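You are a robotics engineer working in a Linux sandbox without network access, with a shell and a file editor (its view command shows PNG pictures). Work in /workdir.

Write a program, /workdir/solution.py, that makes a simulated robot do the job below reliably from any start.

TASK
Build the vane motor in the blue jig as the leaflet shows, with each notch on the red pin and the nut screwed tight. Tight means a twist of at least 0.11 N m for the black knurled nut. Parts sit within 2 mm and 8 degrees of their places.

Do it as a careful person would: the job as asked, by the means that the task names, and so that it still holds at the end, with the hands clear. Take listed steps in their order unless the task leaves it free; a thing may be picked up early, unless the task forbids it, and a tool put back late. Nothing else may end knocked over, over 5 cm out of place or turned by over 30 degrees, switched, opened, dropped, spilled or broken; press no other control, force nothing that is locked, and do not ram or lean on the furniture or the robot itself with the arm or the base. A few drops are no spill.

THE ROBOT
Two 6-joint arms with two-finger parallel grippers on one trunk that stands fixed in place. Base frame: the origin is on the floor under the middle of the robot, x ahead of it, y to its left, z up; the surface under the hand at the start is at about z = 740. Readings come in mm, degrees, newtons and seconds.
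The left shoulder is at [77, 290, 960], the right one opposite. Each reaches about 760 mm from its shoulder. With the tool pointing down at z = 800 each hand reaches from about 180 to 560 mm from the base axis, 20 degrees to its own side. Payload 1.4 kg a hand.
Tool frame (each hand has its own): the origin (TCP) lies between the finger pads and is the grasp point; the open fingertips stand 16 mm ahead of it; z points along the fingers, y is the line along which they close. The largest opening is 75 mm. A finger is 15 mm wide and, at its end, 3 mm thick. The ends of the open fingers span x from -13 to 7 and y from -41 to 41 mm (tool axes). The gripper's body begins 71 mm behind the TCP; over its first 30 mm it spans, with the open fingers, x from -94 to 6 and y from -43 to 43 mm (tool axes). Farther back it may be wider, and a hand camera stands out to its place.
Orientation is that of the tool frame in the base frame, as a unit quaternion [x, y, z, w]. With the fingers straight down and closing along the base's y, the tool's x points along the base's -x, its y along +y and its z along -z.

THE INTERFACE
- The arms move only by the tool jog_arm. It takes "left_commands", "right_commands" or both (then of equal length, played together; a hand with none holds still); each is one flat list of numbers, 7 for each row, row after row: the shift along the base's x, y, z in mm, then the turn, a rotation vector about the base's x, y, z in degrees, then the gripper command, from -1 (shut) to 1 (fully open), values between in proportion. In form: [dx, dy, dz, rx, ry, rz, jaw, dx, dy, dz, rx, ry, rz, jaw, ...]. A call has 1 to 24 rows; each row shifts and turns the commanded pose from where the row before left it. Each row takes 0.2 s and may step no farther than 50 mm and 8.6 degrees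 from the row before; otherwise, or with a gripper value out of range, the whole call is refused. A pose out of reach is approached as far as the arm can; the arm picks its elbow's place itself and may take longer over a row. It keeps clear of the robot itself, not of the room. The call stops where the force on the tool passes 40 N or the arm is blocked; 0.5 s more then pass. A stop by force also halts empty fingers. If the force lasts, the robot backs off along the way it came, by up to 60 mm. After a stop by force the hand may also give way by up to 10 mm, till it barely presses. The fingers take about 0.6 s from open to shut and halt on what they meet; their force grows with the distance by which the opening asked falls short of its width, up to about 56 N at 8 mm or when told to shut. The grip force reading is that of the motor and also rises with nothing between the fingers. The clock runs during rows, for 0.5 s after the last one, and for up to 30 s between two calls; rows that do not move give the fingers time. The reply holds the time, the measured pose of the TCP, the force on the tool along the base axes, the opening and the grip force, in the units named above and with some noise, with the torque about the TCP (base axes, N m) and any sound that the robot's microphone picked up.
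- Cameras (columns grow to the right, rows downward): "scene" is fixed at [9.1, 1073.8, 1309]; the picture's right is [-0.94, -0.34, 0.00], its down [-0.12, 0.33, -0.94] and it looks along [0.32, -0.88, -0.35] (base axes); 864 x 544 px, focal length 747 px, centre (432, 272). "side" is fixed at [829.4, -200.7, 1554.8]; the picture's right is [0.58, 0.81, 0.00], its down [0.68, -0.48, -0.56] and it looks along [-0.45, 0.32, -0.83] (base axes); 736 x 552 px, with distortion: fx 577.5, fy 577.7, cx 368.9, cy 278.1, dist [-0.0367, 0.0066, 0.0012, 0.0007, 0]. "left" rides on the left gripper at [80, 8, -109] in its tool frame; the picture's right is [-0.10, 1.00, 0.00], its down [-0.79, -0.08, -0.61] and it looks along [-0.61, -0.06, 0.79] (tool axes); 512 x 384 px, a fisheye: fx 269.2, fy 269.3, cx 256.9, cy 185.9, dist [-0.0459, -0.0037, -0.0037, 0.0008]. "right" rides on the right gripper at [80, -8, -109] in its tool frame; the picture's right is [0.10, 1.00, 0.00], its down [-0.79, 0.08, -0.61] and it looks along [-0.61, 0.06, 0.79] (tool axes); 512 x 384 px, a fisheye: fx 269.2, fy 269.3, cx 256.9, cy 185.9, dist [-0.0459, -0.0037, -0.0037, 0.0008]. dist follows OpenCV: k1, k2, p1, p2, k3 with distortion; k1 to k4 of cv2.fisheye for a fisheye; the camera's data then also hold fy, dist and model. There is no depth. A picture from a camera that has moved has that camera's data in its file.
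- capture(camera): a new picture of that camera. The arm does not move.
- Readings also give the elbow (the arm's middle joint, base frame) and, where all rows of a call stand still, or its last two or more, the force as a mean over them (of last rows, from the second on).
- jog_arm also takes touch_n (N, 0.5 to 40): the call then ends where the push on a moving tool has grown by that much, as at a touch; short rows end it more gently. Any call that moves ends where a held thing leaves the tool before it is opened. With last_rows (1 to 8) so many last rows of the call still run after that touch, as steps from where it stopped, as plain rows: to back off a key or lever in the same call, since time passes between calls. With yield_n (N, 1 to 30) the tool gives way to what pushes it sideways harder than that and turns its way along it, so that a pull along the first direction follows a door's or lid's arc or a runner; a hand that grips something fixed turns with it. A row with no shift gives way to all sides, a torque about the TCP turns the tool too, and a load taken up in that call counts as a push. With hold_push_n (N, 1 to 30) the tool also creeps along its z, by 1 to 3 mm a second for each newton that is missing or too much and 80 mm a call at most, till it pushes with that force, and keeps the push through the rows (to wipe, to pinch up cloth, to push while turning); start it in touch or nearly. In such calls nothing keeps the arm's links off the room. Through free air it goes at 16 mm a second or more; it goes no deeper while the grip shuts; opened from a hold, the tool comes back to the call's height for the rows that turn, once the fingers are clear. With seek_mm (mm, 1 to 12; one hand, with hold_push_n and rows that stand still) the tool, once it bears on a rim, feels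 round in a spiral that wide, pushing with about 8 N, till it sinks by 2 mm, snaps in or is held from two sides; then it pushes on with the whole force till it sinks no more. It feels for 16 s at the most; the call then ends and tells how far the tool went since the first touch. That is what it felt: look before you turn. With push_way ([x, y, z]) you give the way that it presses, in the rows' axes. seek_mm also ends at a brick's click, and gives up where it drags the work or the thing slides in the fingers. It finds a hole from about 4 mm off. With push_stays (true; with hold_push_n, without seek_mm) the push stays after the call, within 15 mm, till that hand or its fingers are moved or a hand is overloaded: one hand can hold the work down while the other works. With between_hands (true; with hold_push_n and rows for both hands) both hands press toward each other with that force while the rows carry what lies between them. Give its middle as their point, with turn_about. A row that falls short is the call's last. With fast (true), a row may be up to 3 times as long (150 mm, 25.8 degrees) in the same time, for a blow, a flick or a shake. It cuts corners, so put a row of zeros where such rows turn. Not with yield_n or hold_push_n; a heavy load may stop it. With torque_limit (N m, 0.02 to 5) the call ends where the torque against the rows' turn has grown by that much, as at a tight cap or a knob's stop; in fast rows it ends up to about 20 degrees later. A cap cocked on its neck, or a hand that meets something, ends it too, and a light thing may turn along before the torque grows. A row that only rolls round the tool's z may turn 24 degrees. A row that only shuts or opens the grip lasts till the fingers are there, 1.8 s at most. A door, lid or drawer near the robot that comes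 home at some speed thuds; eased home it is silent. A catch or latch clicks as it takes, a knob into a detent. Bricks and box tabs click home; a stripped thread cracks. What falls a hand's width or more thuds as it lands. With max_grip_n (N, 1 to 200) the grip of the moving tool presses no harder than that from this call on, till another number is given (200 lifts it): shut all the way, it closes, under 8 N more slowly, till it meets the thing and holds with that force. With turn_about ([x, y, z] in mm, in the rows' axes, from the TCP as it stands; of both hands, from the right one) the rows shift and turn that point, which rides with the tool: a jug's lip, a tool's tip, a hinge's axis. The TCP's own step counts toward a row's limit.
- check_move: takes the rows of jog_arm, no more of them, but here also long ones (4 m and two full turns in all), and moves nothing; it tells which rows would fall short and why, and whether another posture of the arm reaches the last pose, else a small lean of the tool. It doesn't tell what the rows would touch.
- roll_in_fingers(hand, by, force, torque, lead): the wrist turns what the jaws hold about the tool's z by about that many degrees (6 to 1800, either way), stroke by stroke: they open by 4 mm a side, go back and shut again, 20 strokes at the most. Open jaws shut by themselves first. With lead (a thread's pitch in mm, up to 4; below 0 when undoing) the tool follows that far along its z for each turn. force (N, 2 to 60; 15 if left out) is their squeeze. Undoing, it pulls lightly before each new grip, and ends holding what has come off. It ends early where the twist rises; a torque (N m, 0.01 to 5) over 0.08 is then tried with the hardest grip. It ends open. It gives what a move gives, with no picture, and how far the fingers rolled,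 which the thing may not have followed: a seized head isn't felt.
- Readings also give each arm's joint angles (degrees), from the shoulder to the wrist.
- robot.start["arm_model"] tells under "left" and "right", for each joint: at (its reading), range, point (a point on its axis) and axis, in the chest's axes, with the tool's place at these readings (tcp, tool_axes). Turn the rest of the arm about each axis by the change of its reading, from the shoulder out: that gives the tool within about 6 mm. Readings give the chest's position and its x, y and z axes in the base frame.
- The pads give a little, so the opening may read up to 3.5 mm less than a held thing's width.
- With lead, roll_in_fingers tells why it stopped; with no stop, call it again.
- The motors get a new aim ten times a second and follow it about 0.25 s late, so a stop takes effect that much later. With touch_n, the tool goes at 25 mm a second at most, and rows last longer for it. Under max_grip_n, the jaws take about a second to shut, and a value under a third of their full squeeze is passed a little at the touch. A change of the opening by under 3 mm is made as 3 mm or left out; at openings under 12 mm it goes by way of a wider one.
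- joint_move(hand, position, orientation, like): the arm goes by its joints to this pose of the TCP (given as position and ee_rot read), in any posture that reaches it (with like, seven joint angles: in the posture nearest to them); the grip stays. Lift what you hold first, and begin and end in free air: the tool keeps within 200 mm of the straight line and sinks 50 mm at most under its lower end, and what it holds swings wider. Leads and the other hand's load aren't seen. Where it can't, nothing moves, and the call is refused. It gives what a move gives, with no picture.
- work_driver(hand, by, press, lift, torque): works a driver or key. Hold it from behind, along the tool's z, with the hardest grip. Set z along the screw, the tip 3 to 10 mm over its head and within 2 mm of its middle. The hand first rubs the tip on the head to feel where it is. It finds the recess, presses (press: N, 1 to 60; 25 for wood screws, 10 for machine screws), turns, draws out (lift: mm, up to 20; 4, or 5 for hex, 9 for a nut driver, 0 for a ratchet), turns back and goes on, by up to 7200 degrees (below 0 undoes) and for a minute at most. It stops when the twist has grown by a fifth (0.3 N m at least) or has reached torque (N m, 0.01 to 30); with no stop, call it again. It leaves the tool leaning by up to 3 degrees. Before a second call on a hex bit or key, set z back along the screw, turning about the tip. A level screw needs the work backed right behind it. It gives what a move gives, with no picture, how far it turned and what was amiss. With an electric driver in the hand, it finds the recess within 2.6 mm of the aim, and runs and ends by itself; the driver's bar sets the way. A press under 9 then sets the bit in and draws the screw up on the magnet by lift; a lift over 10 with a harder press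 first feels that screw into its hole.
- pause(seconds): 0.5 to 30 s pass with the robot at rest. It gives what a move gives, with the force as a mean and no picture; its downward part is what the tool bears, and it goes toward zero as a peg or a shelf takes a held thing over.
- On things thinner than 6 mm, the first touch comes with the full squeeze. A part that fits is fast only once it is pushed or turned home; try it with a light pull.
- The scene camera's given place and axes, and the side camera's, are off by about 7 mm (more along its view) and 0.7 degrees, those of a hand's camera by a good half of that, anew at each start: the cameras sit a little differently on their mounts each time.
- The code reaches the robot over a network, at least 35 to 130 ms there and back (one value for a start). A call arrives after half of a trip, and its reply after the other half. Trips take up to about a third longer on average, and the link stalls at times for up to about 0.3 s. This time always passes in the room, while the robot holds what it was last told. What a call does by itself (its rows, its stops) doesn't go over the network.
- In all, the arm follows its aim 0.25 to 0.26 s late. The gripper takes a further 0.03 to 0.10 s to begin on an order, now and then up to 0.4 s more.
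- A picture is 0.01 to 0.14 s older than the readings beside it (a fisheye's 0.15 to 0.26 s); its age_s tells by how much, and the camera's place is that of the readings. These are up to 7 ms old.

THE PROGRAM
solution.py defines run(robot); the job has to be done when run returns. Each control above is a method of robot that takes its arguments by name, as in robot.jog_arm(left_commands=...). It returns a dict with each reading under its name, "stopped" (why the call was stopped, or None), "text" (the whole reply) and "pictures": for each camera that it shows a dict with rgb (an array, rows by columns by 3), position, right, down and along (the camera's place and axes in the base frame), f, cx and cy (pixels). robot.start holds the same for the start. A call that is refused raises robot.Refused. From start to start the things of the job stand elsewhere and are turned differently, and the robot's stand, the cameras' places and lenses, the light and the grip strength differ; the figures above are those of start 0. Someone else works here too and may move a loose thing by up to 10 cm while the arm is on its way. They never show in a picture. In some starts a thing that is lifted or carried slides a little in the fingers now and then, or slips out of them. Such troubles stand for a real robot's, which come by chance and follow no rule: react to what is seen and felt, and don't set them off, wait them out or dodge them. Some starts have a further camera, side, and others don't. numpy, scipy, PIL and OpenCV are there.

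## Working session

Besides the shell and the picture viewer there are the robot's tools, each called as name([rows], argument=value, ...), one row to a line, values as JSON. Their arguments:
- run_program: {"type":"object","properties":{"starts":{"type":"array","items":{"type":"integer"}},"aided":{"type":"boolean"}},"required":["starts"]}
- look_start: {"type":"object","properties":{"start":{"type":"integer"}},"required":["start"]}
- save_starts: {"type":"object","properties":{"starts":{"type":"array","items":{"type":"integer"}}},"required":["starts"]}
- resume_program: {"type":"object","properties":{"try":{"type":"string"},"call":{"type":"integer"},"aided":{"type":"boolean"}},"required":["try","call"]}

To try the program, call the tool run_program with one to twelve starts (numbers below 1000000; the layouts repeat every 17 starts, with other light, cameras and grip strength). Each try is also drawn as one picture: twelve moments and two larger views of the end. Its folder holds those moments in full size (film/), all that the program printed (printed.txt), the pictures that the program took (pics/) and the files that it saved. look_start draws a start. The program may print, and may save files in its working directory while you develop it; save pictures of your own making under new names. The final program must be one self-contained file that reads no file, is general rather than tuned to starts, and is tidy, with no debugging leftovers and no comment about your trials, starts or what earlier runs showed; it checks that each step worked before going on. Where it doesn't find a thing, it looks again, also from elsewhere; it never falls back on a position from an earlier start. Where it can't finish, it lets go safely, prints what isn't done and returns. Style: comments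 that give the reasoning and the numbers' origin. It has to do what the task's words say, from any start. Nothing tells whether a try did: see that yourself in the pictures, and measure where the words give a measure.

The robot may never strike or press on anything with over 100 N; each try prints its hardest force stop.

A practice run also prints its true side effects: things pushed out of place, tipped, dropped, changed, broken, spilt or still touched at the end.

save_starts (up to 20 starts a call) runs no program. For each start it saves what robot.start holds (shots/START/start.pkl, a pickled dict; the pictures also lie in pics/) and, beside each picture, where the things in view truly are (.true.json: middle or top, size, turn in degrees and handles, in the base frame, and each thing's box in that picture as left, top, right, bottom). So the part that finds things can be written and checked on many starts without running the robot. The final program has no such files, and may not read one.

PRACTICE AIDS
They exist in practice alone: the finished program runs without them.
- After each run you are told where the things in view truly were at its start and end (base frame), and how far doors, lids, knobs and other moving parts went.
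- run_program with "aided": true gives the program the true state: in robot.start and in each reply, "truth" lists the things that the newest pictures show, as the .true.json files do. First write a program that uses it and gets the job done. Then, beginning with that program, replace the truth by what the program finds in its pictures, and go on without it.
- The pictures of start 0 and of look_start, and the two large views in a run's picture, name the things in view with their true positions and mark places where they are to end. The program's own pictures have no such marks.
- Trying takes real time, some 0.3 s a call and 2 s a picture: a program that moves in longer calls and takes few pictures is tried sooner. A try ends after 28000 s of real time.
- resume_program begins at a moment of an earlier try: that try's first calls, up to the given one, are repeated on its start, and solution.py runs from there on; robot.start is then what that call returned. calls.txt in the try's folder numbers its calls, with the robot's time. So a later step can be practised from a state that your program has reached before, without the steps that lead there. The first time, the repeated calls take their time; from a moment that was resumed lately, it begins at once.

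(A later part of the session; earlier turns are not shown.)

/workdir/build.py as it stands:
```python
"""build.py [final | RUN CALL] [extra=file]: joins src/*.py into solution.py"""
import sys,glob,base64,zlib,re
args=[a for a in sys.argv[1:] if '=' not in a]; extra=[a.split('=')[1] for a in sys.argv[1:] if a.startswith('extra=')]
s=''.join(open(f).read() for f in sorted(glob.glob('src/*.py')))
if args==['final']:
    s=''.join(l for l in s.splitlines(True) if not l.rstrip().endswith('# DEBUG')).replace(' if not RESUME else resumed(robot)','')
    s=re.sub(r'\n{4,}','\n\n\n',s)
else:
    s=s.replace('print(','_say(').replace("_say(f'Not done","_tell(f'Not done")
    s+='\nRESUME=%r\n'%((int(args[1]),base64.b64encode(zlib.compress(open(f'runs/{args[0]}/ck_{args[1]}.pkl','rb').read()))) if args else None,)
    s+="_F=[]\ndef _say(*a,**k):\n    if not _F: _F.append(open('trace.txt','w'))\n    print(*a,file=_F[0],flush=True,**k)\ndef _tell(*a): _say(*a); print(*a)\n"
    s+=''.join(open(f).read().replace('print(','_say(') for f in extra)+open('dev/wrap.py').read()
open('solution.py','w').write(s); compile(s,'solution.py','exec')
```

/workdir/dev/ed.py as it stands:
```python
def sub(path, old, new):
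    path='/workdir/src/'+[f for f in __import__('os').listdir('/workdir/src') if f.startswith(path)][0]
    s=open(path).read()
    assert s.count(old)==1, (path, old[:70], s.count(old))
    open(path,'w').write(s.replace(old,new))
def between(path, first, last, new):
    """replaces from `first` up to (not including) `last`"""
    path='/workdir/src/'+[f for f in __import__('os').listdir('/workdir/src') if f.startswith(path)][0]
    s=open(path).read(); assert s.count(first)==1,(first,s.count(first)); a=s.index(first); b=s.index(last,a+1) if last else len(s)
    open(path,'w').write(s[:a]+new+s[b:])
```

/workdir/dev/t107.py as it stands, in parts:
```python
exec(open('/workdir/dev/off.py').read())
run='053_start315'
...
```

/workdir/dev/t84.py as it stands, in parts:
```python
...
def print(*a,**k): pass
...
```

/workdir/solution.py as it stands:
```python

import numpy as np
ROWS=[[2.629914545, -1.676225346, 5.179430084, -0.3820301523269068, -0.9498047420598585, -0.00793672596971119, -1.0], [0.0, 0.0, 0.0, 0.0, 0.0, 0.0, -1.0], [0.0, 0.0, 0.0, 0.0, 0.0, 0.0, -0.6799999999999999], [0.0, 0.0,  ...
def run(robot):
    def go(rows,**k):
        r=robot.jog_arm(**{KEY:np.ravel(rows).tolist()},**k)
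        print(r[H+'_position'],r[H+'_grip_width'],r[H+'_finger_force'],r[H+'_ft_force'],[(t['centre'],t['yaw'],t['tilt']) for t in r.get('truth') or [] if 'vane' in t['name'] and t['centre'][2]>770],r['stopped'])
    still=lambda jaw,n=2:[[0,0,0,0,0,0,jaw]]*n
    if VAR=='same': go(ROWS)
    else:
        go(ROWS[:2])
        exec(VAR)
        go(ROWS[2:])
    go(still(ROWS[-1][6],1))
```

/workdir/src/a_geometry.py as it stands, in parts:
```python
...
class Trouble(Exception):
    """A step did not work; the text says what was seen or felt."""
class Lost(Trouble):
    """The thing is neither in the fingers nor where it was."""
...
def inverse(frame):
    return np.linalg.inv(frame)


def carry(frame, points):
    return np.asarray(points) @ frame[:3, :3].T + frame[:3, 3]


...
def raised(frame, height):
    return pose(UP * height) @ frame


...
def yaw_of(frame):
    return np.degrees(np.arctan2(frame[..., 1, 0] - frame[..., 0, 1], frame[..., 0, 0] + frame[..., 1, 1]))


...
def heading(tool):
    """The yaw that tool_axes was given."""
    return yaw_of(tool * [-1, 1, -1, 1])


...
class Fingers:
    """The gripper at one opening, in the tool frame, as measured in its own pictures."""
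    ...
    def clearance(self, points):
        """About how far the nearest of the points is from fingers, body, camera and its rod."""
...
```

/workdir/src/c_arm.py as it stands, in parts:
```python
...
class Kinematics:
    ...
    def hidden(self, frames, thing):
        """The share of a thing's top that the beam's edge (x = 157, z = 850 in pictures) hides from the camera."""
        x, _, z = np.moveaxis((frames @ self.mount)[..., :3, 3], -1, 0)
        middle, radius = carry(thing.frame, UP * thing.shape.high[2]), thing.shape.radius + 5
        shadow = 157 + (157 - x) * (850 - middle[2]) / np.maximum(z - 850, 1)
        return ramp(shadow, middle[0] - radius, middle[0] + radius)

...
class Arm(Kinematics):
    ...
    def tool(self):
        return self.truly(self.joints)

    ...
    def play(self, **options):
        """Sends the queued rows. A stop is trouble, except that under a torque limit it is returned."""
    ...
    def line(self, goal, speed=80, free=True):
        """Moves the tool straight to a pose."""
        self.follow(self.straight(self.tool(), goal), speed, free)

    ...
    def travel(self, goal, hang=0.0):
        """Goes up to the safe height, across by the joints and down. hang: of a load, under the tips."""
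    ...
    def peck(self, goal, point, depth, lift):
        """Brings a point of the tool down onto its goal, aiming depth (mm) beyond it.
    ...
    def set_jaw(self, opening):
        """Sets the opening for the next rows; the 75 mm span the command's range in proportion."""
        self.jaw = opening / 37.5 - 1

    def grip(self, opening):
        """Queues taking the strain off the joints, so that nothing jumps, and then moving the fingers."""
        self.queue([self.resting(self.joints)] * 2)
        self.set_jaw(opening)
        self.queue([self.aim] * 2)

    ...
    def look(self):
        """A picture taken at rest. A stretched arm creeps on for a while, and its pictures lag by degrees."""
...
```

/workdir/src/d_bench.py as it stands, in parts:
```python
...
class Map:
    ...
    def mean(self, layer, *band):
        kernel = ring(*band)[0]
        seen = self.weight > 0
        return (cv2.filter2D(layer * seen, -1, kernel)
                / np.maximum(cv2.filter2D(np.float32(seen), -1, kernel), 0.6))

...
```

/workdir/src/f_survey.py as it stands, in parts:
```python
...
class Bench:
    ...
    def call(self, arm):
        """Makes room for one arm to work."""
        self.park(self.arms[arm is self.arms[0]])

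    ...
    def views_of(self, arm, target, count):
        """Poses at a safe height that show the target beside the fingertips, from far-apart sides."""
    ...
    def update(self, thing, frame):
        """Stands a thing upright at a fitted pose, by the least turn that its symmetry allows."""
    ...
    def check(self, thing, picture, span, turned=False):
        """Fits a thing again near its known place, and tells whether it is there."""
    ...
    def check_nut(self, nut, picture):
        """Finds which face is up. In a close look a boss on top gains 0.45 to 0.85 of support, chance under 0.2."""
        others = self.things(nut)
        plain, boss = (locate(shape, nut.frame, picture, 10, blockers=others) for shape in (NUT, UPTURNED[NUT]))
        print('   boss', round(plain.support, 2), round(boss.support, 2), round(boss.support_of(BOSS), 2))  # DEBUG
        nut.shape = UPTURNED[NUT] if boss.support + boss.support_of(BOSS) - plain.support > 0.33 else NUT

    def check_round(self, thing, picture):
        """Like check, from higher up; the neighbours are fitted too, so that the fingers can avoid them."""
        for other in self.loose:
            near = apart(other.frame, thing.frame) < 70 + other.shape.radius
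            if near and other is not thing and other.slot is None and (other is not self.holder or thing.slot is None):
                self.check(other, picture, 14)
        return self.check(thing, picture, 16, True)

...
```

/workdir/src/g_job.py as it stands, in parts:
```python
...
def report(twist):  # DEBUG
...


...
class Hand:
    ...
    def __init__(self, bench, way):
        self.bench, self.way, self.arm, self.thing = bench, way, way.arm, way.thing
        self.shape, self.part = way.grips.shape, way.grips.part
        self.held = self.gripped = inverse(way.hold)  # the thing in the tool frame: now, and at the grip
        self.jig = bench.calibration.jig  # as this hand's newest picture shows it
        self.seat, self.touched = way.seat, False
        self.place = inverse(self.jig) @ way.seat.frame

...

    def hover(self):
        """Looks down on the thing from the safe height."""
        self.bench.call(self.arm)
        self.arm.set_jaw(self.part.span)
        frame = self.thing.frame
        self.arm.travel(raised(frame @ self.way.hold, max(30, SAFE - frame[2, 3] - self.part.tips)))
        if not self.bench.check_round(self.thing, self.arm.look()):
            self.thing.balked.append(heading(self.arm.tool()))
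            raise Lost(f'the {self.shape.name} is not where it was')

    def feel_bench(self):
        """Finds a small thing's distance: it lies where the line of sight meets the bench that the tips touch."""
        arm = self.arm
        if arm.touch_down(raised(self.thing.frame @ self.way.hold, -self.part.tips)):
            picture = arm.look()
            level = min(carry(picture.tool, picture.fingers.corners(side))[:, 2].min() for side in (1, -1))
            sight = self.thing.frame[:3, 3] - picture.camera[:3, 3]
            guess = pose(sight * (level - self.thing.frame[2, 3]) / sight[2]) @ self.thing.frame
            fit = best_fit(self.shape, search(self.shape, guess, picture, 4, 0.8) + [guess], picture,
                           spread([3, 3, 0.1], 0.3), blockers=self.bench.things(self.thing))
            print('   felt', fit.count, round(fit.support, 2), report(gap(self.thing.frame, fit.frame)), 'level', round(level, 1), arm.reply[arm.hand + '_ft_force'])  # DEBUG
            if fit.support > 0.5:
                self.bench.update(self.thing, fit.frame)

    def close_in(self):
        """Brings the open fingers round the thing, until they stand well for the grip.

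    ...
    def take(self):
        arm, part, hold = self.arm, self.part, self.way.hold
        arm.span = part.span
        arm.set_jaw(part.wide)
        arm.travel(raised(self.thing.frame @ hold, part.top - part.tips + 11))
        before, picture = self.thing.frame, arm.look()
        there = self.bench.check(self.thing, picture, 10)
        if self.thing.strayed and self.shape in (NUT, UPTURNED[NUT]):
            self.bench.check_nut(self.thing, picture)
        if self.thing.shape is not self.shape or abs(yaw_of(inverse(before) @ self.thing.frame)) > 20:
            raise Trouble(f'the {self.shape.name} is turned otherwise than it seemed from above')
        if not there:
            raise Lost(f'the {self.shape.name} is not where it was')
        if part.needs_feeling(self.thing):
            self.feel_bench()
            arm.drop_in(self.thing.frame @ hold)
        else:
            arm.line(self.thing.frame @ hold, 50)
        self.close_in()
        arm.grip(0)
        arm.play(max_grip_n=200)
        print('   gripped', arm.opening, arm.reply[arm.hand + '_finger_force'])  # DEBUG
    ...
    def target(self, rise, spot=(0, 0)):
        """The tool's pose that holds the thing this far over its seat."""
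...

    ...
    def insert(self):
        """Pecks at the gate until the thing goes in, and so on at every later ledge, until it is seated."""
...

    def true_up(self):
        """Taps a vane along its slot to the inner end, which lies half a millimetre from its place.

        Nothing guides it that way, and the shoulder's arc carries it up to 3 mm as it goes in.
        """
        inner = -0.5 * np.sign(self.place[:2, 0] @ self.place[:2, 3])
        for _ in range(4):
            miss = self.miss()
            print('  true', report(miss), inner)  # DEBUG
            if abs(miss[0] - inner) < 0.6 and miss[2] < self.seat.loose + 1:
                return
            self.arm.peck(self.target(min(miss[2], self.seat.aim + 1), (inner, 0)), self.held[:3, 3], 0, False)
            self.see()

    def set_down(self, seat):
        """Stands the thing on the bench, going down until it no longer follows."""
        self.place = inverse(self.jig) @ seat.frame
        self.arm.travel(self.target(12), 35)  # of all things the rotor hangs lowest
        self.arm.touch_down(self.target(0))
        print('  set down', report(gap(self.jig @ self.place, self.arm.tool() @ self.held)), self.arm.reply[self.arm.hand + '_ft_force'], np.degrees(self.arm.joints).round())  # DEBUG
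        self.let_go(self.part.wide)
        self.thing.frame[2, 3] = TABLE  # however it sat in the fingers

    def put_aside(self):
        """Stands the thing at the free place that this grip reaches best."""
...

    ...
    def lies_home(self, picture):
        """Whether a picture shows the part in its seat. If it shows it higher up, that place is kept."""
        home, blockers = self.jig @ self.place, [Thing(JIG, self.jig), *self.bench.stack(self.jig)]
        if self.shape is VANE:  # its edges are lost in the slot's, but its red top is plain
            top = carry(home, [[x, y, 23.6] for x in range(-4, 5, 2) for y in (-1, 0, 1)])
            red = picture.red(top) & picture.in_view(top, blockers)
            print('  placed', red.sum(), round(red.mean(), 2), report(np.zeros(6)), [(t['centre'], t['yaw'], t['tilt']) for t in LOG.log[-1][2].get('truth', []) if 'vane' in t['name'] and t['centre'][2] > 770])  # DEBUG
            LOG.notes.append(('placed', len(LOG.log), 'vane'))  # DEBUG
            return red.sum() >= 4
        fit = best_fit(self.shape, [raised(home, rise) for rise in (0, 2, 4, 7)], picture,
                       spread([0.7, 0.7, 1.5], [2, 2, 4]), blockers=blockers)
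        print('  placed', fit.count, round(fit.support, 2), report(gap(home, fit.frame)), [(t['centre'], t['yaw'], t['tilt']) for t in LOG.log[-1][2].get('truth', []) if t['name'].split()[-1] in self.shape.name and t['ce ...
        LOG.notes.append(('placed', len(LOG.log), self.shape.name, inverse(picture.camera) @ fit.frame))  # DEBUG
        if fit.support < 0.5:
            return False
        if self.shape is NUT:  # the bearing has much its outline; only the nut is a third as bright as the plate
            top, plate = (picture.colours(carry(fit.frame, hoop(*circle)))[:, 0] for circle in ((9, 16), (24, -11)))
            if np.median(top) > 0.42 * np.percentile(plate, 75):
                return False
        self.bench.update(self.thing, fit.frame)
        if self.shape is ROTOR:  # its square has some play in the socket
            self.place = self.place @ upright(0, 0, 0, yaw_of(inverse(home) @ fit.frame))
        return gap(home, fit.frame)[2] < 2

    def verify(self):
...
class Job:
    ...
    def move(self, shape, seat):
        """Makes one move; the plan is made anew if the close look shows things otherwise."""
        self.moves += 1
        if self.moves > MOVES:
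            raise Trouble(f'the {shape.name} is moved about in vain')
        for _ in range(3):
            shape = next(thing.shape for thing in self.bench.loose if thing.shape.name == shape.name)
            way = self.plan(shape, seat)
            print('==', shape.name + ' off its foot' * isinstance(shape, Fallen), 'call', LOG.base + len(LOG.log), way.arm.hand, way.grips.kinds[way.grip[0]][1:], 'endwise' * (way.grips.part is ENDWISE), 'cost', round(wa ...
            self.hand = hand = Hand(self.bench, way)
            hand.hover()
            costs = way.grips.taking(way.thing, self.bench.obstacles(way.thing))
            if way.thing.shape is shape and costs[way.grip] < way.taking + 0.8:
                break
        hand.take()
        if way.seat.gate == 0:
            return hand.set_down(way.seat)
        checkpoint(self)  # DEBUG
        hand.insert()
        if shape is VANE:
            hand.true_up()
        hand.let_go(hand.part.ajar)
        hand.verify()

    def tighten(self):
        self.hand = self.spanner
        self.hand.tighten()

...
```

```bash
cd /workdir && cat > /tmp/e1.py <<'EOF'
import sys; sys.path.insert(0,'/workdir/dev')
from ed import *
between('g','    def true_up(self):','    def set_down(self','''    def sink(self):
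        """Takes a vane on down its slot as far as the fingers have room, and taps it along to its place.

        Nothing guides it that way: the shoulder's arc carries it up to 3 mm as it goes down,
        and so may a long fall, or a hard squeeze that is suddenly let off.
        """
        arm, obstacles = self.arm, self.bench.obstacles(self.thing)

        def room(rise):
            points = carry(self.held @ inverse(raised(self.way.seat.frame, rise)), obstacles)
            return min(Fingers(opening).clearance(points) for opening in (self.part.width, self.part.ajar))

        rise = self.seat.aim
        while room(rise - 1) > 2.5:
            rise -= 1
        arm.line(self.target(rise), 40, False)
        for attempt in range(5):
            self.see()
            miss = self.miss()
            print('  true', report(miss), rise)  # DEBUG
            if miss[2] > self.seat.loose + 1.5:
                raise Trouble('the vane has come out of its slot')
            if abs(miss[0]) < 0.6 or attempt == 4:
                break
            arm.peck(self.target(min(miss[2], rise + 1)), self.held[:3, 3], 0, False)
        arm.grip(0)
        arm.play(max_grip_n=2)

''')
sub('g','            hand.true_up()','            hand.sink()')
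sub('g','            return red.sum() >= 4','            return red.mean() > 0.5')
sub('g','''        return gap(home, fit.frame)[2] < 2
''','''        miss = gap(home, fit.frame)  # one side may rest on something; fits show up to 1 mm of such a slant by chance
        return miss[2] + max(1, self.shape.radius * np.hypot(*miss[3:5])) < 3
''')
sub('g','''        self.seat, self.touched = way.seat, False
''','''        self.seat, self.touched, self.blind = way.seat, False, False
''')
between('g','    def hover(self):','    def feel_bench','''    def hover(self):
        """Looks down on the thing from the safe height, or from aside if the robot's beam is in the way."""
        arm, frame = self.arm, self.thing.frame
        self.bench.call(arm)
        arm.set_jaw(self.part.span)
        view = raised(frame @ self.way.hold, max(30, SAFE - frame[2, 3] - self.part.tips))
        self.blind = max(arm.hidden(tool, self.thing) for tool in (view, frame @ self.way.hold)) > 0.6
        if self.blind:
            view = min(self.bench.views_of(arm, frame, 8), key=lambda other: np.linalg.norm(gap(view, other)[3:]))
        arm.travel(view)
        if not self.bench.check_round(self.thing, arm.look()):
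            self.thing.balked.append(heading(arm.tool()))
            raise Lost(f'the {self.shape.name} is not where it was')

    def look_closely(self):
        """Fits the thing again from just above, where the arm has the errors that it will have at the grip."""
        before, picture = self.thing.frame, self.arm.look()
        there = self.bench.check(self.thing, picture, 10)
        if self.thing.strayed and self.shape in (NUT, UPTURNED[NUT]):
            self.bench.check_nut(self.thing, picture)
        if self.thing.shape is not self.shape or abs(yaw_of(inverse(before) @ self.thing.frame)) > 20:
            raise Trouble(f'the {self.shape.name} is turned otherwise than it seemed from above')
        if not there:
            raise Lost(f'the {self.shape.name} is not where it was')

''')
between('g','''        before, picture = self.thing.frame, arm.look()
''','        if part.needs_feeling','''        if not self.blind:
            self.look_closely()
''')
sub('g','''            if fit.support > 0.5:
                self.bench.update(self.thing, fit.frame)

    def close_in''','''            if self.blind:
                self.thing.frame[2, 3] = level
            elif fit.support > 0.5:
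                self.bench.update(self.thing, fit.frame)

    def close_in''')
sub('g','''            return hand.set_down(way.seat)
''','''            return hand.set_down(way.seat)
        if hand.blind:  # nothing has shown how it sits in the fingers
            return hand.put_aside()
''')
EOF
python3 /tmp/e1.py && ls runs/053_start315/ck_2* && python3 build.py 053_start315 253
```

```text
runs/053_start315/ck_203.pkl
runs/053_start315/ck_217.pkl
runs/053_start315/ck_228.pkl
runs/053_start315/ck_241.pkl
runs/053_start315/ck_253.pkl
runs/053_start315/ck_262.pkl
runs/053_start315/ck_271.pkl
runs/053_start315/ck_280.pkl
```

resume_program(try="053_start315", call=253, aided=true)

```text
start 315: the program ran to its end; ended at 921 s after 161 calls; force stops 0; side effects: none; picture: runs/058_start315/film.png
truly, at the start (base frame, mm): ball bearing middle [298.0, -234.0, 744.0], turned 157.0 degrees; bronze end plate middle [258.0, 215.0, 745.0], turned -97.0 degrees; ball bearing middle [207.0, -13.0, 744.0], turned 155.0 degrees; bronze end plate middle [436.0, 67.0, 745.0], turned 48.0 degrees; dark motor cylinder middle [233.0, 128.0, 752.0], turned 156.0 degrees; slotted rotor middle [228.0, -102.0, 778.0], turned -169.0 degrees; fibre vane middle [392.0, -29.0, 755.0], turned -91.0 degrees; fibre vane middle [358.0, -29.0, 755.0], turned -91.0 degrees; fibre vane middle [324.0, -28.0, 755.0], turned -91.0 degrees; fibre vane middle [290.0, -27.0, 755.0], turned -91.0 degrees; black knurled nut middle [233.0, 52.0, 748.0], turned 56.0 degrees; nylon parts holder middle [370.0, -29.0, 756.0], turned 89.0 degrees; leaflet middle [599.0, 42.0, 873.0], turned -89.0 degrees; fine P400 sanding disc middle [440.0, 373.0, 761.0], turned 115.0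 degrees; medium P240 sanding disc middle [585.0, 369.0, 761.0], turned 95.0 degrees
truly, at the end (base frame, mm): ball bearing middle [350.0, 100.0, 765.0], turned -113.0 degrees; bronze end plate middle [350.0, 100.0, 769.0], turned -91.0 degrees; ball bearing middle [350.0, 100.0, 807.0], turned -116.0 degrees; bronze end plate middle [350.0, 100.0, 803.0], turned -91.0 degrees; dark motor cylinder middle [350.0, 100.0, 786.0], turned -90.0 degrees; slotted rotor middle [350.0, 100.0, 786.0], turned -94.0 degrees; fibre vane middle [365.0, 99.0, 785.0], turned -4.0 degrees; fibre vane middle [349.0, 85.0, 785.0], turned -94.0 degrees; fibre vane middle [335.0, 101.0, 785.0], turned -4.0 degrees; fibre vane middle [351.0, 115.0, 785.0], turned 85.0 degrees; black knurled nut middle [350.0, 100.0, 819.0], turned 147.0 degrees; fine P400 sanding disc middle [440.0, 373.0, 761.0], turned 115.0 degrees; blue tray middle [270.0, 572.0, 771.0], turned -90.0 degrees; yellow-taped bundle middle [35.0, -480.0, 758.0], turned -179.0 degrees; wooden bar holder middle [453.0, 572.0, 768.0], turned -90.0 degrees; medium P240 sanding disc middle [585.0, 369.0, 761.0], turned 95.0 degrees
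calls 161 cpu 30
```

```bash
cd /workdir && head -32 runs/058_start315/trace.txt | cut -c1-170; ls runs/053_start318/ck_1* runs/053_start318/ck_2*; python3 build.py 053_start318 181
```

```text
== bearing call 253 right (-16, -0.33333333333333326)  cost 13.2 at [171. -62.] to [343. 105. 803.] yaws [0, 157]
   check holder 302 0.98 [ 1.4  1.5 -2.3 -0.2  0.3 -0. ] z 737.5 notch 0.83
   check bearing 218 0.64 [ 1.  -2.1 -1.5 -0.   0.   0. ] z 738.5 notch 0.66
   felt 160 0.95 [ 1.6  2.4  1.7 -0.  -0.  -0. ] level 740.2 [-5.4, -1.1, 4.0]
   at [-2.9 -3.1 -1.4] [-0.5  0.6  0. ]
   at [-1.7 -2.  -0.6] [-0.3  0.3  0. ]
   gripped 26.4 52.5
   held 123 0.0 [ 0.1 -0.   0.1 -0.  -0.   0. ] total [-0.7 -0.  -0.5 -0.3 -0.4 -0.3]  0.0
  set down [ 1.9  0.6 -1.9  0.3 -0.1 -0.2] [-3.3, -1.0, 4.0] [28. 56. 78. 60. 83. 29.]
== bearing call 270 left (0, 1.0)  cost 0.1 at [354. -91.] to [343. 105. 803.] yaws [-162, -71]
   check holder 238 0.94 [ 2.2 -1.1  6.   0.1 -0.6 -0. ] z 743.5 notch 0.0
   check bearing 223 0.92 [ 0.2 -3.3 -0.7 -0.   0.  -0. ] z 739.3 notch 0.94
   check bearing 190 0.79 [-2.  -0.5  1.6  0.   0.1  0. ] z 740.9 notch 0.92
   felt 203 0.68 [ 0.5  0.1  1.1  0.  -0.   0. ] level 742.0 [-2.6, 5.0, 5.4]
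   at [ 0.8 -0.4  0.2] [ 0.1  0.3 -0.1]
   gripped 26.4 51.9
   held 164 0.72 [ 0.4 -0.   0.3  0.1 -1.2 -0. ] total [ 0.3 -0.   0.7 -0.2 -0.9 -0. ]  0.72
   held 166 0.88 [-0.1  0.  -0.1  0.1  0.5 -0. ] total [ 0.2  0.   0.6 -0.1 -0.4 -0. ]  0.86
   jig 371 0.88 [ 0.7  1.5  1.4 -0.2 -0.2  0.2] tilt 0.3
   held 165 0.82 [-0.1  0.1 -0.1  0.1  0.  -0. ] total [ 0.2  0.   0.6 -0.1 -0.9 -0. ]  0.79
   jig 396 0.91 [-0.3 -0.6 -0.4 -0.   0.  -0.2] tilt 0.31
  over 7.5 [ 1.1  0.2 11.5 -0.1  0.5  0.3] [0. 0.]  
  peck [-0.7  0.6  2.4  0.6  0.7  0.1] [-0.9, 1.1, 3.0]
  lower [-1.6  0.5  2.   0.1  0.4  0.4] [1.8, -2.4, 6.0]
   held 163 0.71 [-0.1  0.1 -0.1  0.3 -0.6 -0.1] total [ 0.2  0.   0.6  0.1 -1.5 -0.1]  0.68
   jig 378 0.9 [-0.5 -0.7  0.2  0.1  0.1 -0.2] tilt 0.17
   jig 399 0.89 [-0.   0.4  0.4 -0.1 -0.1  0.1] tilt 0.35
  placed 164 0.83 [-0.1 -0.3 -0.  -0.   0.  -0. ] [([350.0, 100.0, 765.0], -113.0, 0), ([350.0, 100.0, 807.0], -112.0, 0)]
== nut call 293 right (0, 1.0)  cost 0.1 at [225.  57.] to [343. 105. 819.] yaws [66, 163]
   check holder 386 0.98 [-3.8  5.  -1.9  0.4  0.5  0.6] z 741.6 notch 0.91
   check nut 87 0.82 [ 0.1  0.8  1.   0.1 -0.  -0. ] z 742.4 notch 0.81
   check nut 100 0.74 [ 0.5  2.5 -2.2 -0.1  0.   0. ] z 740.1 notch 0.77
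runs/053_start318/ck_109.pkl
runs/053_start318/ck_130.pkl
runs/053_start318/ck_159.pkl
runs/053_start318/ck_166.pkl
runs/053_start318/ck_181.pkl
runs/053_start318/ck_191.pkl
runs/053_start318/ck_206.pkl
runs/053_start318/ck_216.pkl
runs/053_start318/ck_255.pkl
runs/053_start318/ck_264.pkl
runs/053_start318/ck_283.pkl
runs/053_start318/ck_290.pkl
```

resume_program(try="053_start318", call=181, aided=true)

```text
start 318: the program ran to its end; ended at 2237 s after 1535 calls; force stops 0; side effects: none; picture: runs/059_start318/film.png
truly, at the start (base frame, mm): ball bearing middle [390.0, 91.0, 744.0], turned 92.0 degrees; bronze end plate middle [449.0, 272.0, 745.0], turned -91.0 degrees; ball bearing middle [396.0, -88.0, 744.0], turned -131.0 degrees; bronze end plate middle [444.0, 163.0, 745.0], turned 116.0 degrees; dark motor cylinder middle [628.0, 179.0, 752.0], turned 109.0 degrees; slotted rotor middle [485.0, -170.0, 778.0], turned -29.0 degrees; fibre vane middle [493.0, 14.0, 755.0], turned -85.0 degrees; fibre vane middle [459.0, 11.0, 755.0], turned -85.0 degrees; fibre vane middle [425.0, 8.0, 755.0], turned -85.0 degrees; fibre vane middle [391.0, 5.0, 755.0], turned -85.0 degrees; black knurled nut middle [639.0, 30.0, 748.0], turned 23.0 degrees; yellow-taped bundle middle [235.0, -430.0, 758.0], turned -179.0 degrees; red-taped bundle middle [165.0, -430.0, 758.0], turned -180.0 degrees; blue-taped bundle middle [95.0, -430.0, 758.0], turned 179.0 degrees; nylon parts holder middle [471.0, 12.0, 756.0], turned 95.0 degrees; brown tube carton left top flap middle [-50.0, -447.0, 748.0], turned to 0.0 degrees (shut 90.0, open 0.0)
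truly, at the end (base frame, mm): ball bearing middle [550.0, 150.0, 765.0], turned -176.0 degrees; bronze end plate middle [550.0, 150.0, 769.0], turned -90.0 degrees; ball bearing middle [396.0, -88.0, 744.0], turned -131.0 degrees; bronze end plate middle [444.0, 163.0, 745.0], turned 116.0 degrees; dark motor cylinder middle [551.0, 150.0, 786.0], turned -90.0 degrees; slotted rotor middle [550.0, 150.0, 786.0], turned 1.0 degrees; fibre vane middle [493.0, 14.0, 755.0], turned -85.0 degrees; fibre vane middle [550.0, 136.0, 785.0], turned -89.0 degrees; fibre vane middle [386.0, -47.0, 752.0], turned -1.0 degrees; fibre vane middle [550.0, 165.0, 785.0], turned 91.0 degrees; black knurled nut middle [639.0, 30.0, 748.0], turned 23.0 degrees; yellow-taped bundle middle [235.0, -430.0, 758.0], turned -179.0 degrees; red-taped bundle middle [165.0, -430.0, 758.0], turned -180.0 degrees; blue-taped bundle middle [95.0, -430.0, 758.0], turned 179.0 degrees; brown tube carton left wall middle [-50.0, -360.0, 748.0], turned to 2.0 degrees (shut 90.0, open 0.0); brown tube carton left bottom flap middle [-50.0, -273.0, 748.0], turned to 0.0 degrees (shut 90.0, open 0.0)
truly, parts that move: brown tube carton left top flap turns from 90 (shut) to 0 (open) degrees: 0 at the start, 0 to 0 on the way, 0 at the end; brown tube carton left wall turns from 90 (shut) to 0 (open) degrees: 2 at the start, 2 to 2 on the way, 2 at the end; brown tube carton left bottom flap turns from 90 (shut) to 0 (open) degrees: 0 at the start, 0 to 0 on the way, 0 at the end
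Not done: fit the vane, fit the vane, fit the vane, fit the upper plate, fit the bearing, fit the nut, tighten the nut. Stopped because the vane does not go in.
calls 1535 cpu 272
```

```bash
cd /workdir && grep -v -E 'jig |rotor |check' runs/059_start318/trace.txt | cut -c1-170 | head -120; grep -E '^==|^!!' runs/059_start318/trace.txt | cut -c1-140
```

```text
== vane call 181 left (0, 3)  cost 1.3 at [391.  11.] to [546. 177. 774.] yaws [-83, 91]
   at [0.6 0.7 2.6] [-0.1  0.  -0. ]
   gripped 2.7 59.8
  over 23.3 [-1.6 -1.5 25.5 -0.4  0.1  0.2] [0. 0.]  
  peck [-0.4 -0.7 19.6 -0.5 -0.3 -0.1] [-5.8, 0.9, -0.3]
  lower [-1.   0.3 17.6 -0.1  0.4  0.1] [7.0, -1.1, 0.2]
  true [ 0.3  0.  16.5  0.1 -0.1  0.1] 15
  placed 6 0.4 [0. 0. 0. 0. 0. 0.] [([550.0, 164.0, 786.0], 89.0, 0)]
  placed 15 1.0 [0. 0. 0. 0. 0. 0.] [([550.0, 164.0, 786.0], 89.0, 0)]
== vane call 207 left (8, 6)  cost 2.7 at [458.  18.] to [547. 147. 774.] yaws [-83, -89]
   at [1.5 1.  5. ] [-0.2 -0.1  0. ]
   at [1.2 0.1 3.9] [-0.2 -0.2  0. ]
   at [2.1 0.8 4.6] [-0.2 -0.3  0. ]
   at [ 0.8 -0.4  2.7] [-0.1 -0.2 -0.1]
   gripped 2.5 60.0
  over 23.3 [-1.   0.5 29.2  0.1 -0.1  0. ] [0. 0.]  
  peck [-1.1 -0.6 21.8  0.1 -0.4 -0.1] [0.8, -0.4, 1.0]
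!! STOP call 232 stopped in row 4 (left hand): the held thing left the tool; the comman []
Trying again, because the left arm fell short: stopped in row 4 (left hand): the held thing left the tool; the commanded pose is now the measured one.
!! the left arm fell short: stopped in row 4 (left hand): the held thing left the tool; the commanded pose is now the measured one
     vane [628.  206.5] 0.47 [(0.59, 90), (0.76, 20)]  0.65
     vane [637.  206.5] 0.45 [(0.58, 71), (0.69, 160)]  0.59
     vane [619.  206.5] 0.43 [(0.46, 100), (0.76, 20)]  0.54
    fallen vane [670. 214.] 0.29 [(0.66, -1), (0.0, 0)] [0.24 0.25] -0.52
    fallen vane [578.5 208. ] 0.15 [(0.72, 8), (0.0, -60)] [0.25 0.17] -0.52
    fallen vane [397. -98.] 0.15 [(0.55, -50), (0.5, 22)] [0.28 0.3 ] -0.35
== vane call 240 left (8, 6)  cost 2.7 at [425.  14.] to [547. 147. 774.] yaws [-83, -89]
   at [-0.4 -0.5  1.4] [-0.  -0.2 -0. ]
   gripped 2.7 59.4
  over 23.3 [ 0.6  3.5 25.5  0.9 -0.1  0.2] [0. 0.] askew 
   drift 0.5 37
  over 23.3 [ 0.9  0.7 23.1  0.2 -0.2  0.2] [0. 0.]  
  peck [-0.4  0.7 21.7  0.2 -0.2  0. ] [-0.1, 0.2, 3.2]
  lower [ 0.3 -0.2 22.5 -0.1 -0.   0.1] [7.0, -2.8, 2.4]
   drift 0.3 38
  over 23.3 [ 0.6 -0.  22.9 -0.   0.  -0. ] [-0.25  0.5 ]  
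  peck [-1.   1.5 22.   0.3  0.2 -0.1] [-7.7, 2.3, 1.4]
  lower [-0.7  0.2 22.5  0.1  0.1  0.3] [3.9, -1.5, 3.7]
  over 23.3 [-0.2  0.1 22.9  0.1  0.1  0.3] [ 0. -1.]  
  peck [-0.2 -0.9 22.6  0.   0.   0.1] [5.0, -1.3, 4.1]
  over 23.3 [ 0.1 -1.  22.9 -0.1 -0.1  0. ] [0. 1.]  
  peck [-1.   0.4 22.8  0.2  0.  -0.1] [-7.6, 3.1, 1.9]
   drift 0.4 37
  over 23.3 [-0.6 -0.3 22.9  0.1  0.1  0. ] [0. 1.]  
  peck [-0.5  0.6 22.8  0.3 -0.   0. ] [-6.9, 2.6, 2.3]
  over 23.3 [-0.1  0.7 22.9  0.2 -0.  -0. ] [0.   1.25]  
  peck [-0.2  1.  23.   0.3 -0.1 -0. ] [-3.0, 1.5, 2.1]
  over 23.3 [ 0.   1.  22.8  0.3 -0.1 -0. ] [ 1.   -0.75]  
  peck [ 1.6 -2.8 23.7 -0.5 -0.5  0.1] [1.0, -0.3, 4.0]
  over 23.3 [ 1.2 -2.3 23.7 -0.3 -0.4  0.1] [ 1.   -0.75]  
  peck [ 1.1 -0.7 22.9  0.1 -0.4  0. ] [6.7, -2.2, 5.2]
  over 23.3 [ 1.1 -0.6 22.8  0.2 -0.5 -0.3] [0.  1.5]  
  peck [ 0.4  2.5 23.3  0.7 -0.2  0.2] [-1.5, 1.0, 3.2]
   drift 0.3 36
  over 23.3 [ 0.3  2.3 23.7  0.6 -0.2  0.5] [-0.75 -1.25] askew 
  over 23.3 [-0.2  0.7 23.9  0.6 -0.4  0. ] [-0.75 -1.25]  
  peck [-1.  -2.1 22.   0.3 -0.3  0.1] [2.6, -0.6, 3.1]
  lower [ 0.4 -1.7 22.8 -0.4  0.  -0.1] [5.8, -2.7, 2.4]
  over 23.3 [-1.2 -1.9 23.5 -0.4  0.2 -0.5] [-1.25  0.5 ]  
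  peck [-1.6  1.  21.6  0.2  0.2  0.1] [-6.7, 2.0, 1.6]
  lower [-0.4 -1.1 22.1 -0.5  0.3  0.1] [5.7, -2.2, 3.0]
  over 23.3 [-1.5 -1.  22.4 -0.5  0.3  0.1] [-1.25  0.5 ]  
  peck [-2.4  0.3 21.9 -0.2  0.2 -0.2] [-7.3, 3.3, 0.6]
  lower [-1.2 -0.7 21.7 -0.3  0.2 -0.1] [-7.7, 1.4, 2.5]
  over 23.3 [-1.3 -1.1 22.5 -0.3  0.4 -0.3] [-1.25  0.5 ]  
  peck [-1.9  1.  22.6  0.1  0.4 -0.1] [-6.5, 1.8, 1.4]
  over 23.3 [-0.9  0.3 22.9 -0.   0.5  0. ] [1.25 0.75]  
  peck [ 0.9  0.  22.9 -0.3 -0.  -0. ] [5.2, -1.7, 5.4]
   drift 0.4 40
  over 23.3 [ 1.6  0.5 22.6 -0.3 -0.1 -0. ] [-0.5  1.5]  
  peck [-0.8  1.6 22.5 -0.   0.6 -0.1] [-5.3, 1.3, 1.8]
  over 23.3 [-1.3  1.  22.7 -0.   0.6  0.2] [0.5 1.5]  
  peck [ 0.4  1.2 22.8  0.   0.1 -0.1] [-3.0, 1.5, 3.1]
  over 23.3 [ 0.9  1.  22.5 -0.1  0.   0.3] [ 0.5 -1.5]  
  peck [-0.5 -2.3 23.2 -0.8  0.2 -0. ] [-7.1, 2.6, 1.4]
  over 23.3 [-0.3 -2.5 23.2 -0.6  0.  -0. ] [ 0.75 -1.25]  
  peck [ 0.3 -0.8 22.2 -0.4 -0.2 -0. ] [-9.5, 3.8, 1.4]
  lower [ 0.9 -1.2 22.  -0.4 -0.1  0.1] [2.8, -0.4, 5.2]
  over 23.3 [ 0.8 -0.9 22.5 -0.5 -0.  -0.2] [-0.5  1.5]  
  peck [-0.3  2.7 23.6  0.1  0.5 -0. ] [-3.4, 1.5, 2.9]
  over 23.3 [-0.5  2.5 23.6  0.1  0.5  0.1] [-0.5  1.5]  
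  peck [-0.9  1.1 23.1 -0.2  0.5 -0. ] [-0.5, 0.1, 1.7]
  over 23.3 [-0.8  0.9 22.6 -0.3  0.6  0.3] [ 0.5 -1.5]  
  peck [ 0.8 -2.1 23.3 -1.   0.1 -0. ] [0.8, 0.5, 4.1]
  over 23.3 [ 0.8 -2.  23.5 -0.9 -0.   0. ] [0.5 1.5]  
  peck [ 0.3  1.4 22.7 -0.1  0.  -0. ] [-6.6, 2.8, 1.5]
Trying again, because the vane does not go in.
!! the vane does not go in
  set down [-0.1  0.1  0.6 -0.2  0.1  0.1] [0.4, -0.2, 5.3] [45. 57. 66. 49. 94. 43.]
== vane call 365 left (8, 6)  cost 2.7 at [388. -44.] to [546. 147. 774.] yaws [0, -89]
   felt 39 0.89 [-0.6  0.4  1.2 -0.  -0.   0. ] level 741.5 [0.7, -0.3, 5.8]
   at [-0.3 -1.4  2.1] [-0.2 -0.  -0.2]
   gripped 2.7 60.2
   drift 0.3 34
  over 23.3 [ 0.7  1.2 23.1  0.2  0.1  0.4] [0. 0.]  
  peck [ 0.4  0.8 22.   0.3  0.1  0.2] [-8.3, 2.3, 1.4]
  lower [-0.6  0.5 23.  -0.1  0.  -0.2] [8.5, -3.3, 2.5]
   drift 0.5 36
  over 23.3 [ 0.6  0.7 22.5  0.1  0.1  0.1] [ 0.   -0.25]  
  peck [ 0.6 -0.5 20.9  0.1  0.1 -0. ] [-3.8, 1.1, 3.2]
  lower [-0.6 -0.6 22.3 -0.2  0.  -0.2] [5.4, -1.8, 1.7]
  over 23.3 [ 0.5 -1.1 22.4 -0.2  0.  -0.2] [-0.25  0.  ]  
  peck [ 1.   1.1 21.5  0.2  0.2  0.1] [-7.3, 2.7, 0.9]
  lower [ 0.3  0.3 21.5 -0.  -0.2 -0.1] [6.7, -2.9, 5.0]
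   drift 0.5 36
  over 23.3 [ 0.1  0.6 22.2 -0.1 -0.2 -0.4] [-0.25 -0.25]  
  peck [ 0.4 -0.  22.2 -0.3 -0.2  0.2] [-0.1, 0.0, 2.2]
  lower [ 1.1 -1.3 21.9 -0.3 -0.1  0.3] [-7.3, 3.0, 1.9]
   drift 0.5 35
  over 23.3 [-0.8 -0.9 22.4 -0.3 -0.1  0.1] [ 0.   -0.25]  
  peck [-0.3  0.3 22.7 -0.1 -0.3 -0.1] [5.3, -2.0, 5.6]
  over 23.3 [ 0.1  0.7 22.2 -0.1 -0.3 -0.1] [ 0.   -0.25]  
  peck [-0.6 -0.4 21.9 -0.4 -0.2 -0.1] [-2.3, 1.0, 3.3]
  lower [-0.6 -1.4 22.  -0.4  0.2  0.1] [4.0, -2.3, 5.2]
  over 23.3 [-1.2 -1.  22.1 -0.4  0.  -0.4] [ 0.25 -0.25]  
  peck [-0.1  0.3 22.1 -0.3 -0.4  0.1] [-1.7, 0.4, 3.4]
  lower [ 0.2 -0.4 22.1 -0.3  0.1  0.2] [6.9, -3.0, 5.2]
   drift 0.3 36
  over 23.3 [ 0.1 -0.4 22.2 -0.3  0.2  0.2] [-1.  0.]  
  peck [-0.9  1.7 22.2  0.1  0.4 -0.1] [-6.1, 2.2, 1.0]
== vane call 181 left (0, 3)  cost 1.3 at [391.  11.] to [546. 177. 774.] yaws [-83, 91]
== vane call 207 left (8, 6)  cost 2.7 at [458.  18.] to [547. 147. 774.] yaws [-83, -89]
!! STOP call 232 stopped in row 4 (left hand): the held thing left the tool; the comman []
!! the left arm fell short: stopped in row 4 (left hand): the held thing left the tool; the commanded pose is now the measured one
== vane call 240 left (8, 6)  cost 2.7 at [425.  14.] to [547. 147. 774.] yaws [-83, -89]
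!! the vane does not go in
== vane call 365 left (8, 6)  cost 2.7 at [388. -44.] to [546. 147. 774.] yaws [0, -89]
!! the vane does not go in
== vane call 503 left (8, 6)  cost 2.8 at [387. -43.] to [547. 147. 774.] yaws [0, -88]
!! the vane does not go in
== vane call 642 left (8, 3)  cost 2.9 at [385. -42.] to [547. 147. 774.] yaws [0, -88]
!! the vane does not go in
== vane call 788 left (8, 3)  cost 2.9 at [384. -41.] to [547. 147. 774.] yaws [0, -87]
!! bias 888 [ 0.   0.4 -1.   0.6  0.1  0. ]
!! the vane does not go in
== vane call 913 left (8, 6)  cost 2.8 at [387. -43.] to [547. 147. 774.] yaws [0, -88]
!! the vane does not go in
== vane call 1054 left (8, 3)  cost 2.9 at [388. -42.] to [547. 147. 774.] yaws [0, -87]
!! the vane does not go in
== vane call 1178 left (8, 3)  cost 2.9 at [388. -43.] to [547. 147. 774.] yaws [0, -87]
!! the vane does not go in
== vane call 1319 left (8, 6)  cost 2.8 at [384. -40.] to [547. 147. 774.] yaws [0, -88]
!! the vane does not go in
== vane call 1440 left (8, 3)  cost 2.9 at [389. -45.] to [547. 147. 774.] yaws [0, -87]
!! adrift 1451 [ -1.6  -0.6 -14.    0.5   1.1   0.3] [ 21.  67.  33.  75.  81. -68.]
!! the vane does not go in
== vane call 1575 left (8, 3)  cost 2.9 at [387. -43.] to [547. 147. 774.] yaws [0, -87]
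```

```bash
cd /workdir && cat > /tmp/e2.py <<'EOF'
import sys; sys.path.insert(0,'/workdir/dev')
from ed import *
sub('g','''        hand.insert()
        if shape is VANE:
            hand.sink()
''','''        try:
            hand.insert()
            if shape is VANE:
                hand.sink()
        except Lost:  # right over its seat it may well have dropped home, which the look afterward shows
            if np.hypot(*hand.miss()[:2]) > 6:
                raise
            print('!! dropped over its seat')  # DEBUG
''')
EOF
python3 /tmp/e2.py; ls runs/059_start318/ck_2*; head -3 runs/059_start318/calls.txt; sed -n 228,234p runs/059_start318/calls.txt; python3 build.py 059_start318 $(ls runs/059_start318/ck_22* | head -1 | grep -o '[0-9]*\.pkl' | tr -d '.pkl'); grep -o 'RESUME=([0-9]*' solution.py
```

```text
runs/059_start318/ck_207.pkl
runs/059_start318/ck_222.pkl
runs/059_start318/ck_240.pkl
runs/059_start318/ck_248.pkl
1 2.7 s jog_arm
2 5.1 s jog_arm
3 5.2 s capture
228 456.2 s capture
229 457.3 s pause
230 457.4 s capture
231 459.7 s jog_arm
232 461.2 s jog_arm
233 462.1 s joint_move
234 465.1 s jog_arm
RESUME=(222
```

resume_program(try="059_start318", call=222, aided=true)

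```text
start 318: the program ran to its end; ended at 660 s after 130 calls; force stops 0; side effects: none; picture: runs/060_start318/film.png
truly, at the start (base frame, mm): ball bearing middle [390.0, 91.0, 744.0], turned 92.0 degrees; bronze end plate middle [449.0, 272.0, 745.0], turned -91.0 degrees; ball bearing middle [396.0, -88.0, 744.0], turned -131.0 degrees; bronze end plate middle [444.0, 163.0, 745.0], turned 116.0 degrees; dark motor cylinder middle [628.0, 179.0, 752.0], turned 109.0 degrees; slotted rotor middle [485.0, -170.0, 778.0], turned -29.0 degrees; fibre vane middle [493.0, 14.0, 755.0], turned -85.0 degrees; fibre vane middle [459.0, 11.0, 755.0], turned -85.0 degrees; fibre vane middle [425.0, 8.0, 755.0], turned -85.0 degrees; fibre vane middle [391.0, 5.0, 755.0], turned -85.0 degrees; black knurled nut middle [639.0, 30.0, 748.0], turned 23.0 degrees; yellow-taped bundle middle [235.0, -430.0, 758.0], turned -179.0 degrees; red-taped bundle middle [165.0, -430.0, 758.0], turned -180.0 degrees; blue-taped bundle middle [95.0, -430.0, 758.0], turned 179.0 degrees; nylon parts holder middle [471.0, 12.0, 756.0], turned 95.0 degrees; brown tube carton left top flap middle [-50.0, -447.0, 748.0], turned to 0.0 degrees (shut 90.0, open 0.0)
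truly, at the end (base frame, mm): bronze end plate middle [550.0, 150.0, 769.0], turned -90.0 degrees; ball bearing middle [396.0, -88.0, 744.0], turned -131.0 degrees; bronze end plate middle [444.0, 163.0, 745.0], turned 116.0 degrees; dark motor cylinder middle [551.0, 150.0, 786.0], turned -90.0 degrees; slotted rotor middle [550.0, 150.0, 786.0], turned 0.0 degrees; fibre vane middle [564.0, 150.0, 785.0], turned 0.0 degrees; fibre vane middle [458.0, 10.0, 755.0], turned -85.0 degrees; fibre vane middle [550.0, 134.0, 785.0], turned -89.0 degrees; fibre vane middle [550.0, 164.0, 785.0], turned 90.0 degrees; black knurled nut middle [639.0, 30.0, 748.0], turned 23.0 degrees; yellow-taped bundle middle [235.0, -430.0, 758.0], turned -179.0 degrees; red-taped bundle middle [165.0, -430.0, 758.0], turned -180.0 degrees; blue-taped bundle middle [95.0, -430.0, 758.0], turned 179.0 degrees; brown tube carton left wall middle [-50.0, -360.0, 748.0], turned to 2.0 degrees (shut 90.0, open 0.0); brown tube carton left bottom flap middle [-50.0, -273.0, 748.0], turned to 0.0 degrees (shut 90.0, open 0.0); brown tube carton left top flap middle [-50.0, -447.0, 748.0], turned to 0.0 degrees (shut 90.0, open 0.0)
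truly, parts that move: brown tube carton left top flap turns from 90 (shut) to 0 (open) degrees: 0 at the start, 0 to 0 on the way, 0 at the end; brown tube carton left wall turns from 90 (shut) to 0 (open) degrees: 2 at the start, 2 to 2 on the way, 2 at the end; brown tube carton left bottom flap turns from 90 (shut) to 0 (open) degrees: 0 at the start, 0 to 0 on the way, 0 at the end; brown tube carton front bottom flap turns from 90 (shut) to 0 (open) degrees: 0 at the start, 0 to 0 on the way, 0 at the end
Not done: fit the vane, fit the upper plate, fit the bearing, fit the nut, tighten the nut. Stopped because no arm can bring the vane to the jig.
calls 130 cpu 43
```

```bash
cd /workdir && grep -v -E 'jig |rotor |check' runs/060_start318/trace.txt | cut -c1-190 | head -90
```

```text
== vane call 222 left (8, 6)  cost 2.7 at [458.  18.] to [547. 147. 774.] yaws [-83, -89]
   drift 0.6 47
   drift 0.4 47
   felt 38 0.7 [-0.3  4.7  5.5  0.   0.   0. ] level 751.8 [-4.7, 4.1, 5.7]
   at [0.3 0.6 3. ] [-0.1 -0.1  0.1]
   gripped 0.0 46.3
Trying again, because the fingers shut without the vane.
!! the fingers shut without the vane
     vane [629.5 206.5] 0.48 [(0.43, 69), (0.87, 15)]  0.63
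     vane [638.5 208. ] 0.46 [(0.75, 10), (0.38, 160)]  0.53
     vane [413.5 -78.5] 0.39 [(0.61, 49), (0.58, 91)]  0.49
    fallen vane [662.5 212.5] 0.31 [(0.59, 12), (0.0, 0)] [0.17 0.18] -0.71
    fallen vane [682. 217.] 0.26 [(0.54, 11), (0.0, 0)] [0.2  0.21] -0.63
    fallen vane [385.  -81.5] 0.12 [(0.41, 49), (0.67, -28)] [0.52 0.33] 0.29
== vane call 243 left (8, 6)  cost 2.7 at [425.  14.] to [547. 147. 774.] yaws [-83, -89]
   at [ 0.4 -0.   2.1] [-0.1 -0.1 -0. ]
   gripped 2.7 60.2
  over 23.3 [ 0.1  1.7 27.6  0.7  0.2  0. ] [0. 0.]  
  peck [-1.  -2.4 23.8  0.1  0.1 -0. ] [6.0, -2.5, 5.4]
   drift 0.4 31
  over 23.3 [ 0.  -1.9 24.3  0.1  0.1 -0.2] [0. 0.]  
  peck [-0.8  0.3 17.3  1.   0.  -0. ] [2.7, -0.5, 2.1]
   drift 1.5 37
  true [-0.5 -0.   6.7  0.3  0.  -1.7] 9
   drift 21.1 25
  placed 0 0.0 [0. 0. 0. 0. 0. 0.] [([550.0, 134.0, 785.0], -89.0, 0), ([550.0, 164.0, 785.0], 89.0, 0)]
  placed 15 1.0 [0. 0. 0. 0. 0. 0.] [([550.0, 134.0, 785.0], -89.0, 0), ([550.0, 164.0, 785.0], 89.0, 0)]
== vane call 286 left (16, 6)  cost 3.1 at [492.  22.] to [561. 162. 774.] yaws [-83, 3]
   at [-0.9 -1.6 -2.1] [0.2 0.5 0.1]
   gripped 2.7 59.9
  over 23.3 [ 1.2  0.8 26.4  0.  -0.2  0.2] [0. 0.]  
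  peck [ 0.4  0.7 19.2 -0.3 -0.3 -0.1] [-1.6, 0.2, 0.7]
  over 19.2 [ 0.  -0.1 20.3 -0.4 -0.2  0. ] [0.   0.75]  
  peck [-0.8  0.9 21.5 -0.3  0.1 -0. ] [-2.2, 0.3, 1.5]
  over 19.2 [-1.1 -0.2 21.6 -0.2  0.1  0.7] [0.   0.75]  
  peck [ 0.5 -0.1 14.5 -0.2 -0.5 -0.1] [0.0, -0.7, 0.8]
  true [ 0.6 -0.  11.3 -0.  -0.1 -0.1] 14
   drift 0.4 48
  placed 0 0.0 [0. 0. 0. 0. 0. 0.] [([564.0, 150.0, 785.0], 0.0, 0), ([550.0, 134.0, 785.0], -89.0, 0), ([550.0, 164.0, 785.0], 90.0, 0)]
  placed 15 1.0 [0. 0. 0. 0. 0. 0.] [([564.0, 150.0, 785.0], 0.0, 0), ([550.0, 134.0, 785.0], -89.0, 0), ([550.0, 164.0, 785.0], 90.0, 0)]
== vane call 320 left (30, -3)  cost 8.5 at [624. 208.] to [532. 161. 774.] yaws [15, 1]
Trying again, because the vane is not where it was.
!! the vane is not where it was
   drift 1.2 44
     vane [563.5 118. ] 0.36 [(0.62, 11), (0.0, 100)]  0.17
     vane [574.  230.5] 0.3 [(0.53, 100), (0.57, 150)]  0.35
     vane [578.5 238. ] 0.3 [(0.52, 120), (0.45, 160)]  0.29
    fallen vane [458.5  -6.5] 0.21 [(0.0, 0), (0.0, 80)] [0. 0.] -1.26
    fallen vane [589. 253.] 0.21 [(0.39, -29), (0.59, -61)] [0.42 0.55] 0.4
    fallen vane [572.5 106. ] 0.18 [(0.66, -88), (0.57, 49)] [0.21 0.27] -0.44
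     vane [563.5 118. ] 0.36 [(0.62, 11), (0.0, 100)]  0.17
     vane [574.  230.5] 0.3 [(0.53, 100), (0.57, 150)]  0.35
     vane [578.5 238. ] 0.3 [(0.52, 120), (0.45, 160)]  0.29
    fallen vane [458.5  -6.5] 0.21 [(0.0, 0), (0.0, 80)] [0. 0.] -1.26
    fallen vane [589. 253.] 0.21 [(0.39, -29), (0.59, -61)] [0.42 0.55] 0.4
    fallen vane [572.5 106. ] 0.18 [(0.66, -88), (0.57, 49)] [0.21 0.27] -0.44
     vane [590.5 193. ] 0.3 [(0.67, 120), (0.57, 103)]  0.42
     vane [305.5 400. ] 0.3 [(0.65, 81), (0.0, 0)]  0.12
     vane [305.5 391. ] 0.29 [(0.52, 90), (0.0, 0)]  0.05
    fallen vane [259.  287.5] 0.64 [(0.8, 44), (0.0, 0)] [0.26 0.19] -0.48
    fallen vane [272.5 302.5] 0.62 [(0.7, 43), (0.0, 0)] [0.25 0.12] -0.52
    fallen vane [283. 319.] 0.6 [(0.62, 53), (0.0, 0)] [0.23 0.19] -0.58
     vane [ 194.5 -359. ] 0.65 [(0.69, 80), (0.62, 79)]  0.81
     vane [ 194.5 -368. ] 0.63 [(0.6, 91), (0.45, 89)]  0.66
     vane [ 187.  -363.5] 0.62 [(0.87, 98), (0.57, 100)]  0.84
Not done: fit the vane, fit the upper plate, fit the bearing, fit the nut, tighten the nut. Stopped because no arm can bring the vane to the jig.
```

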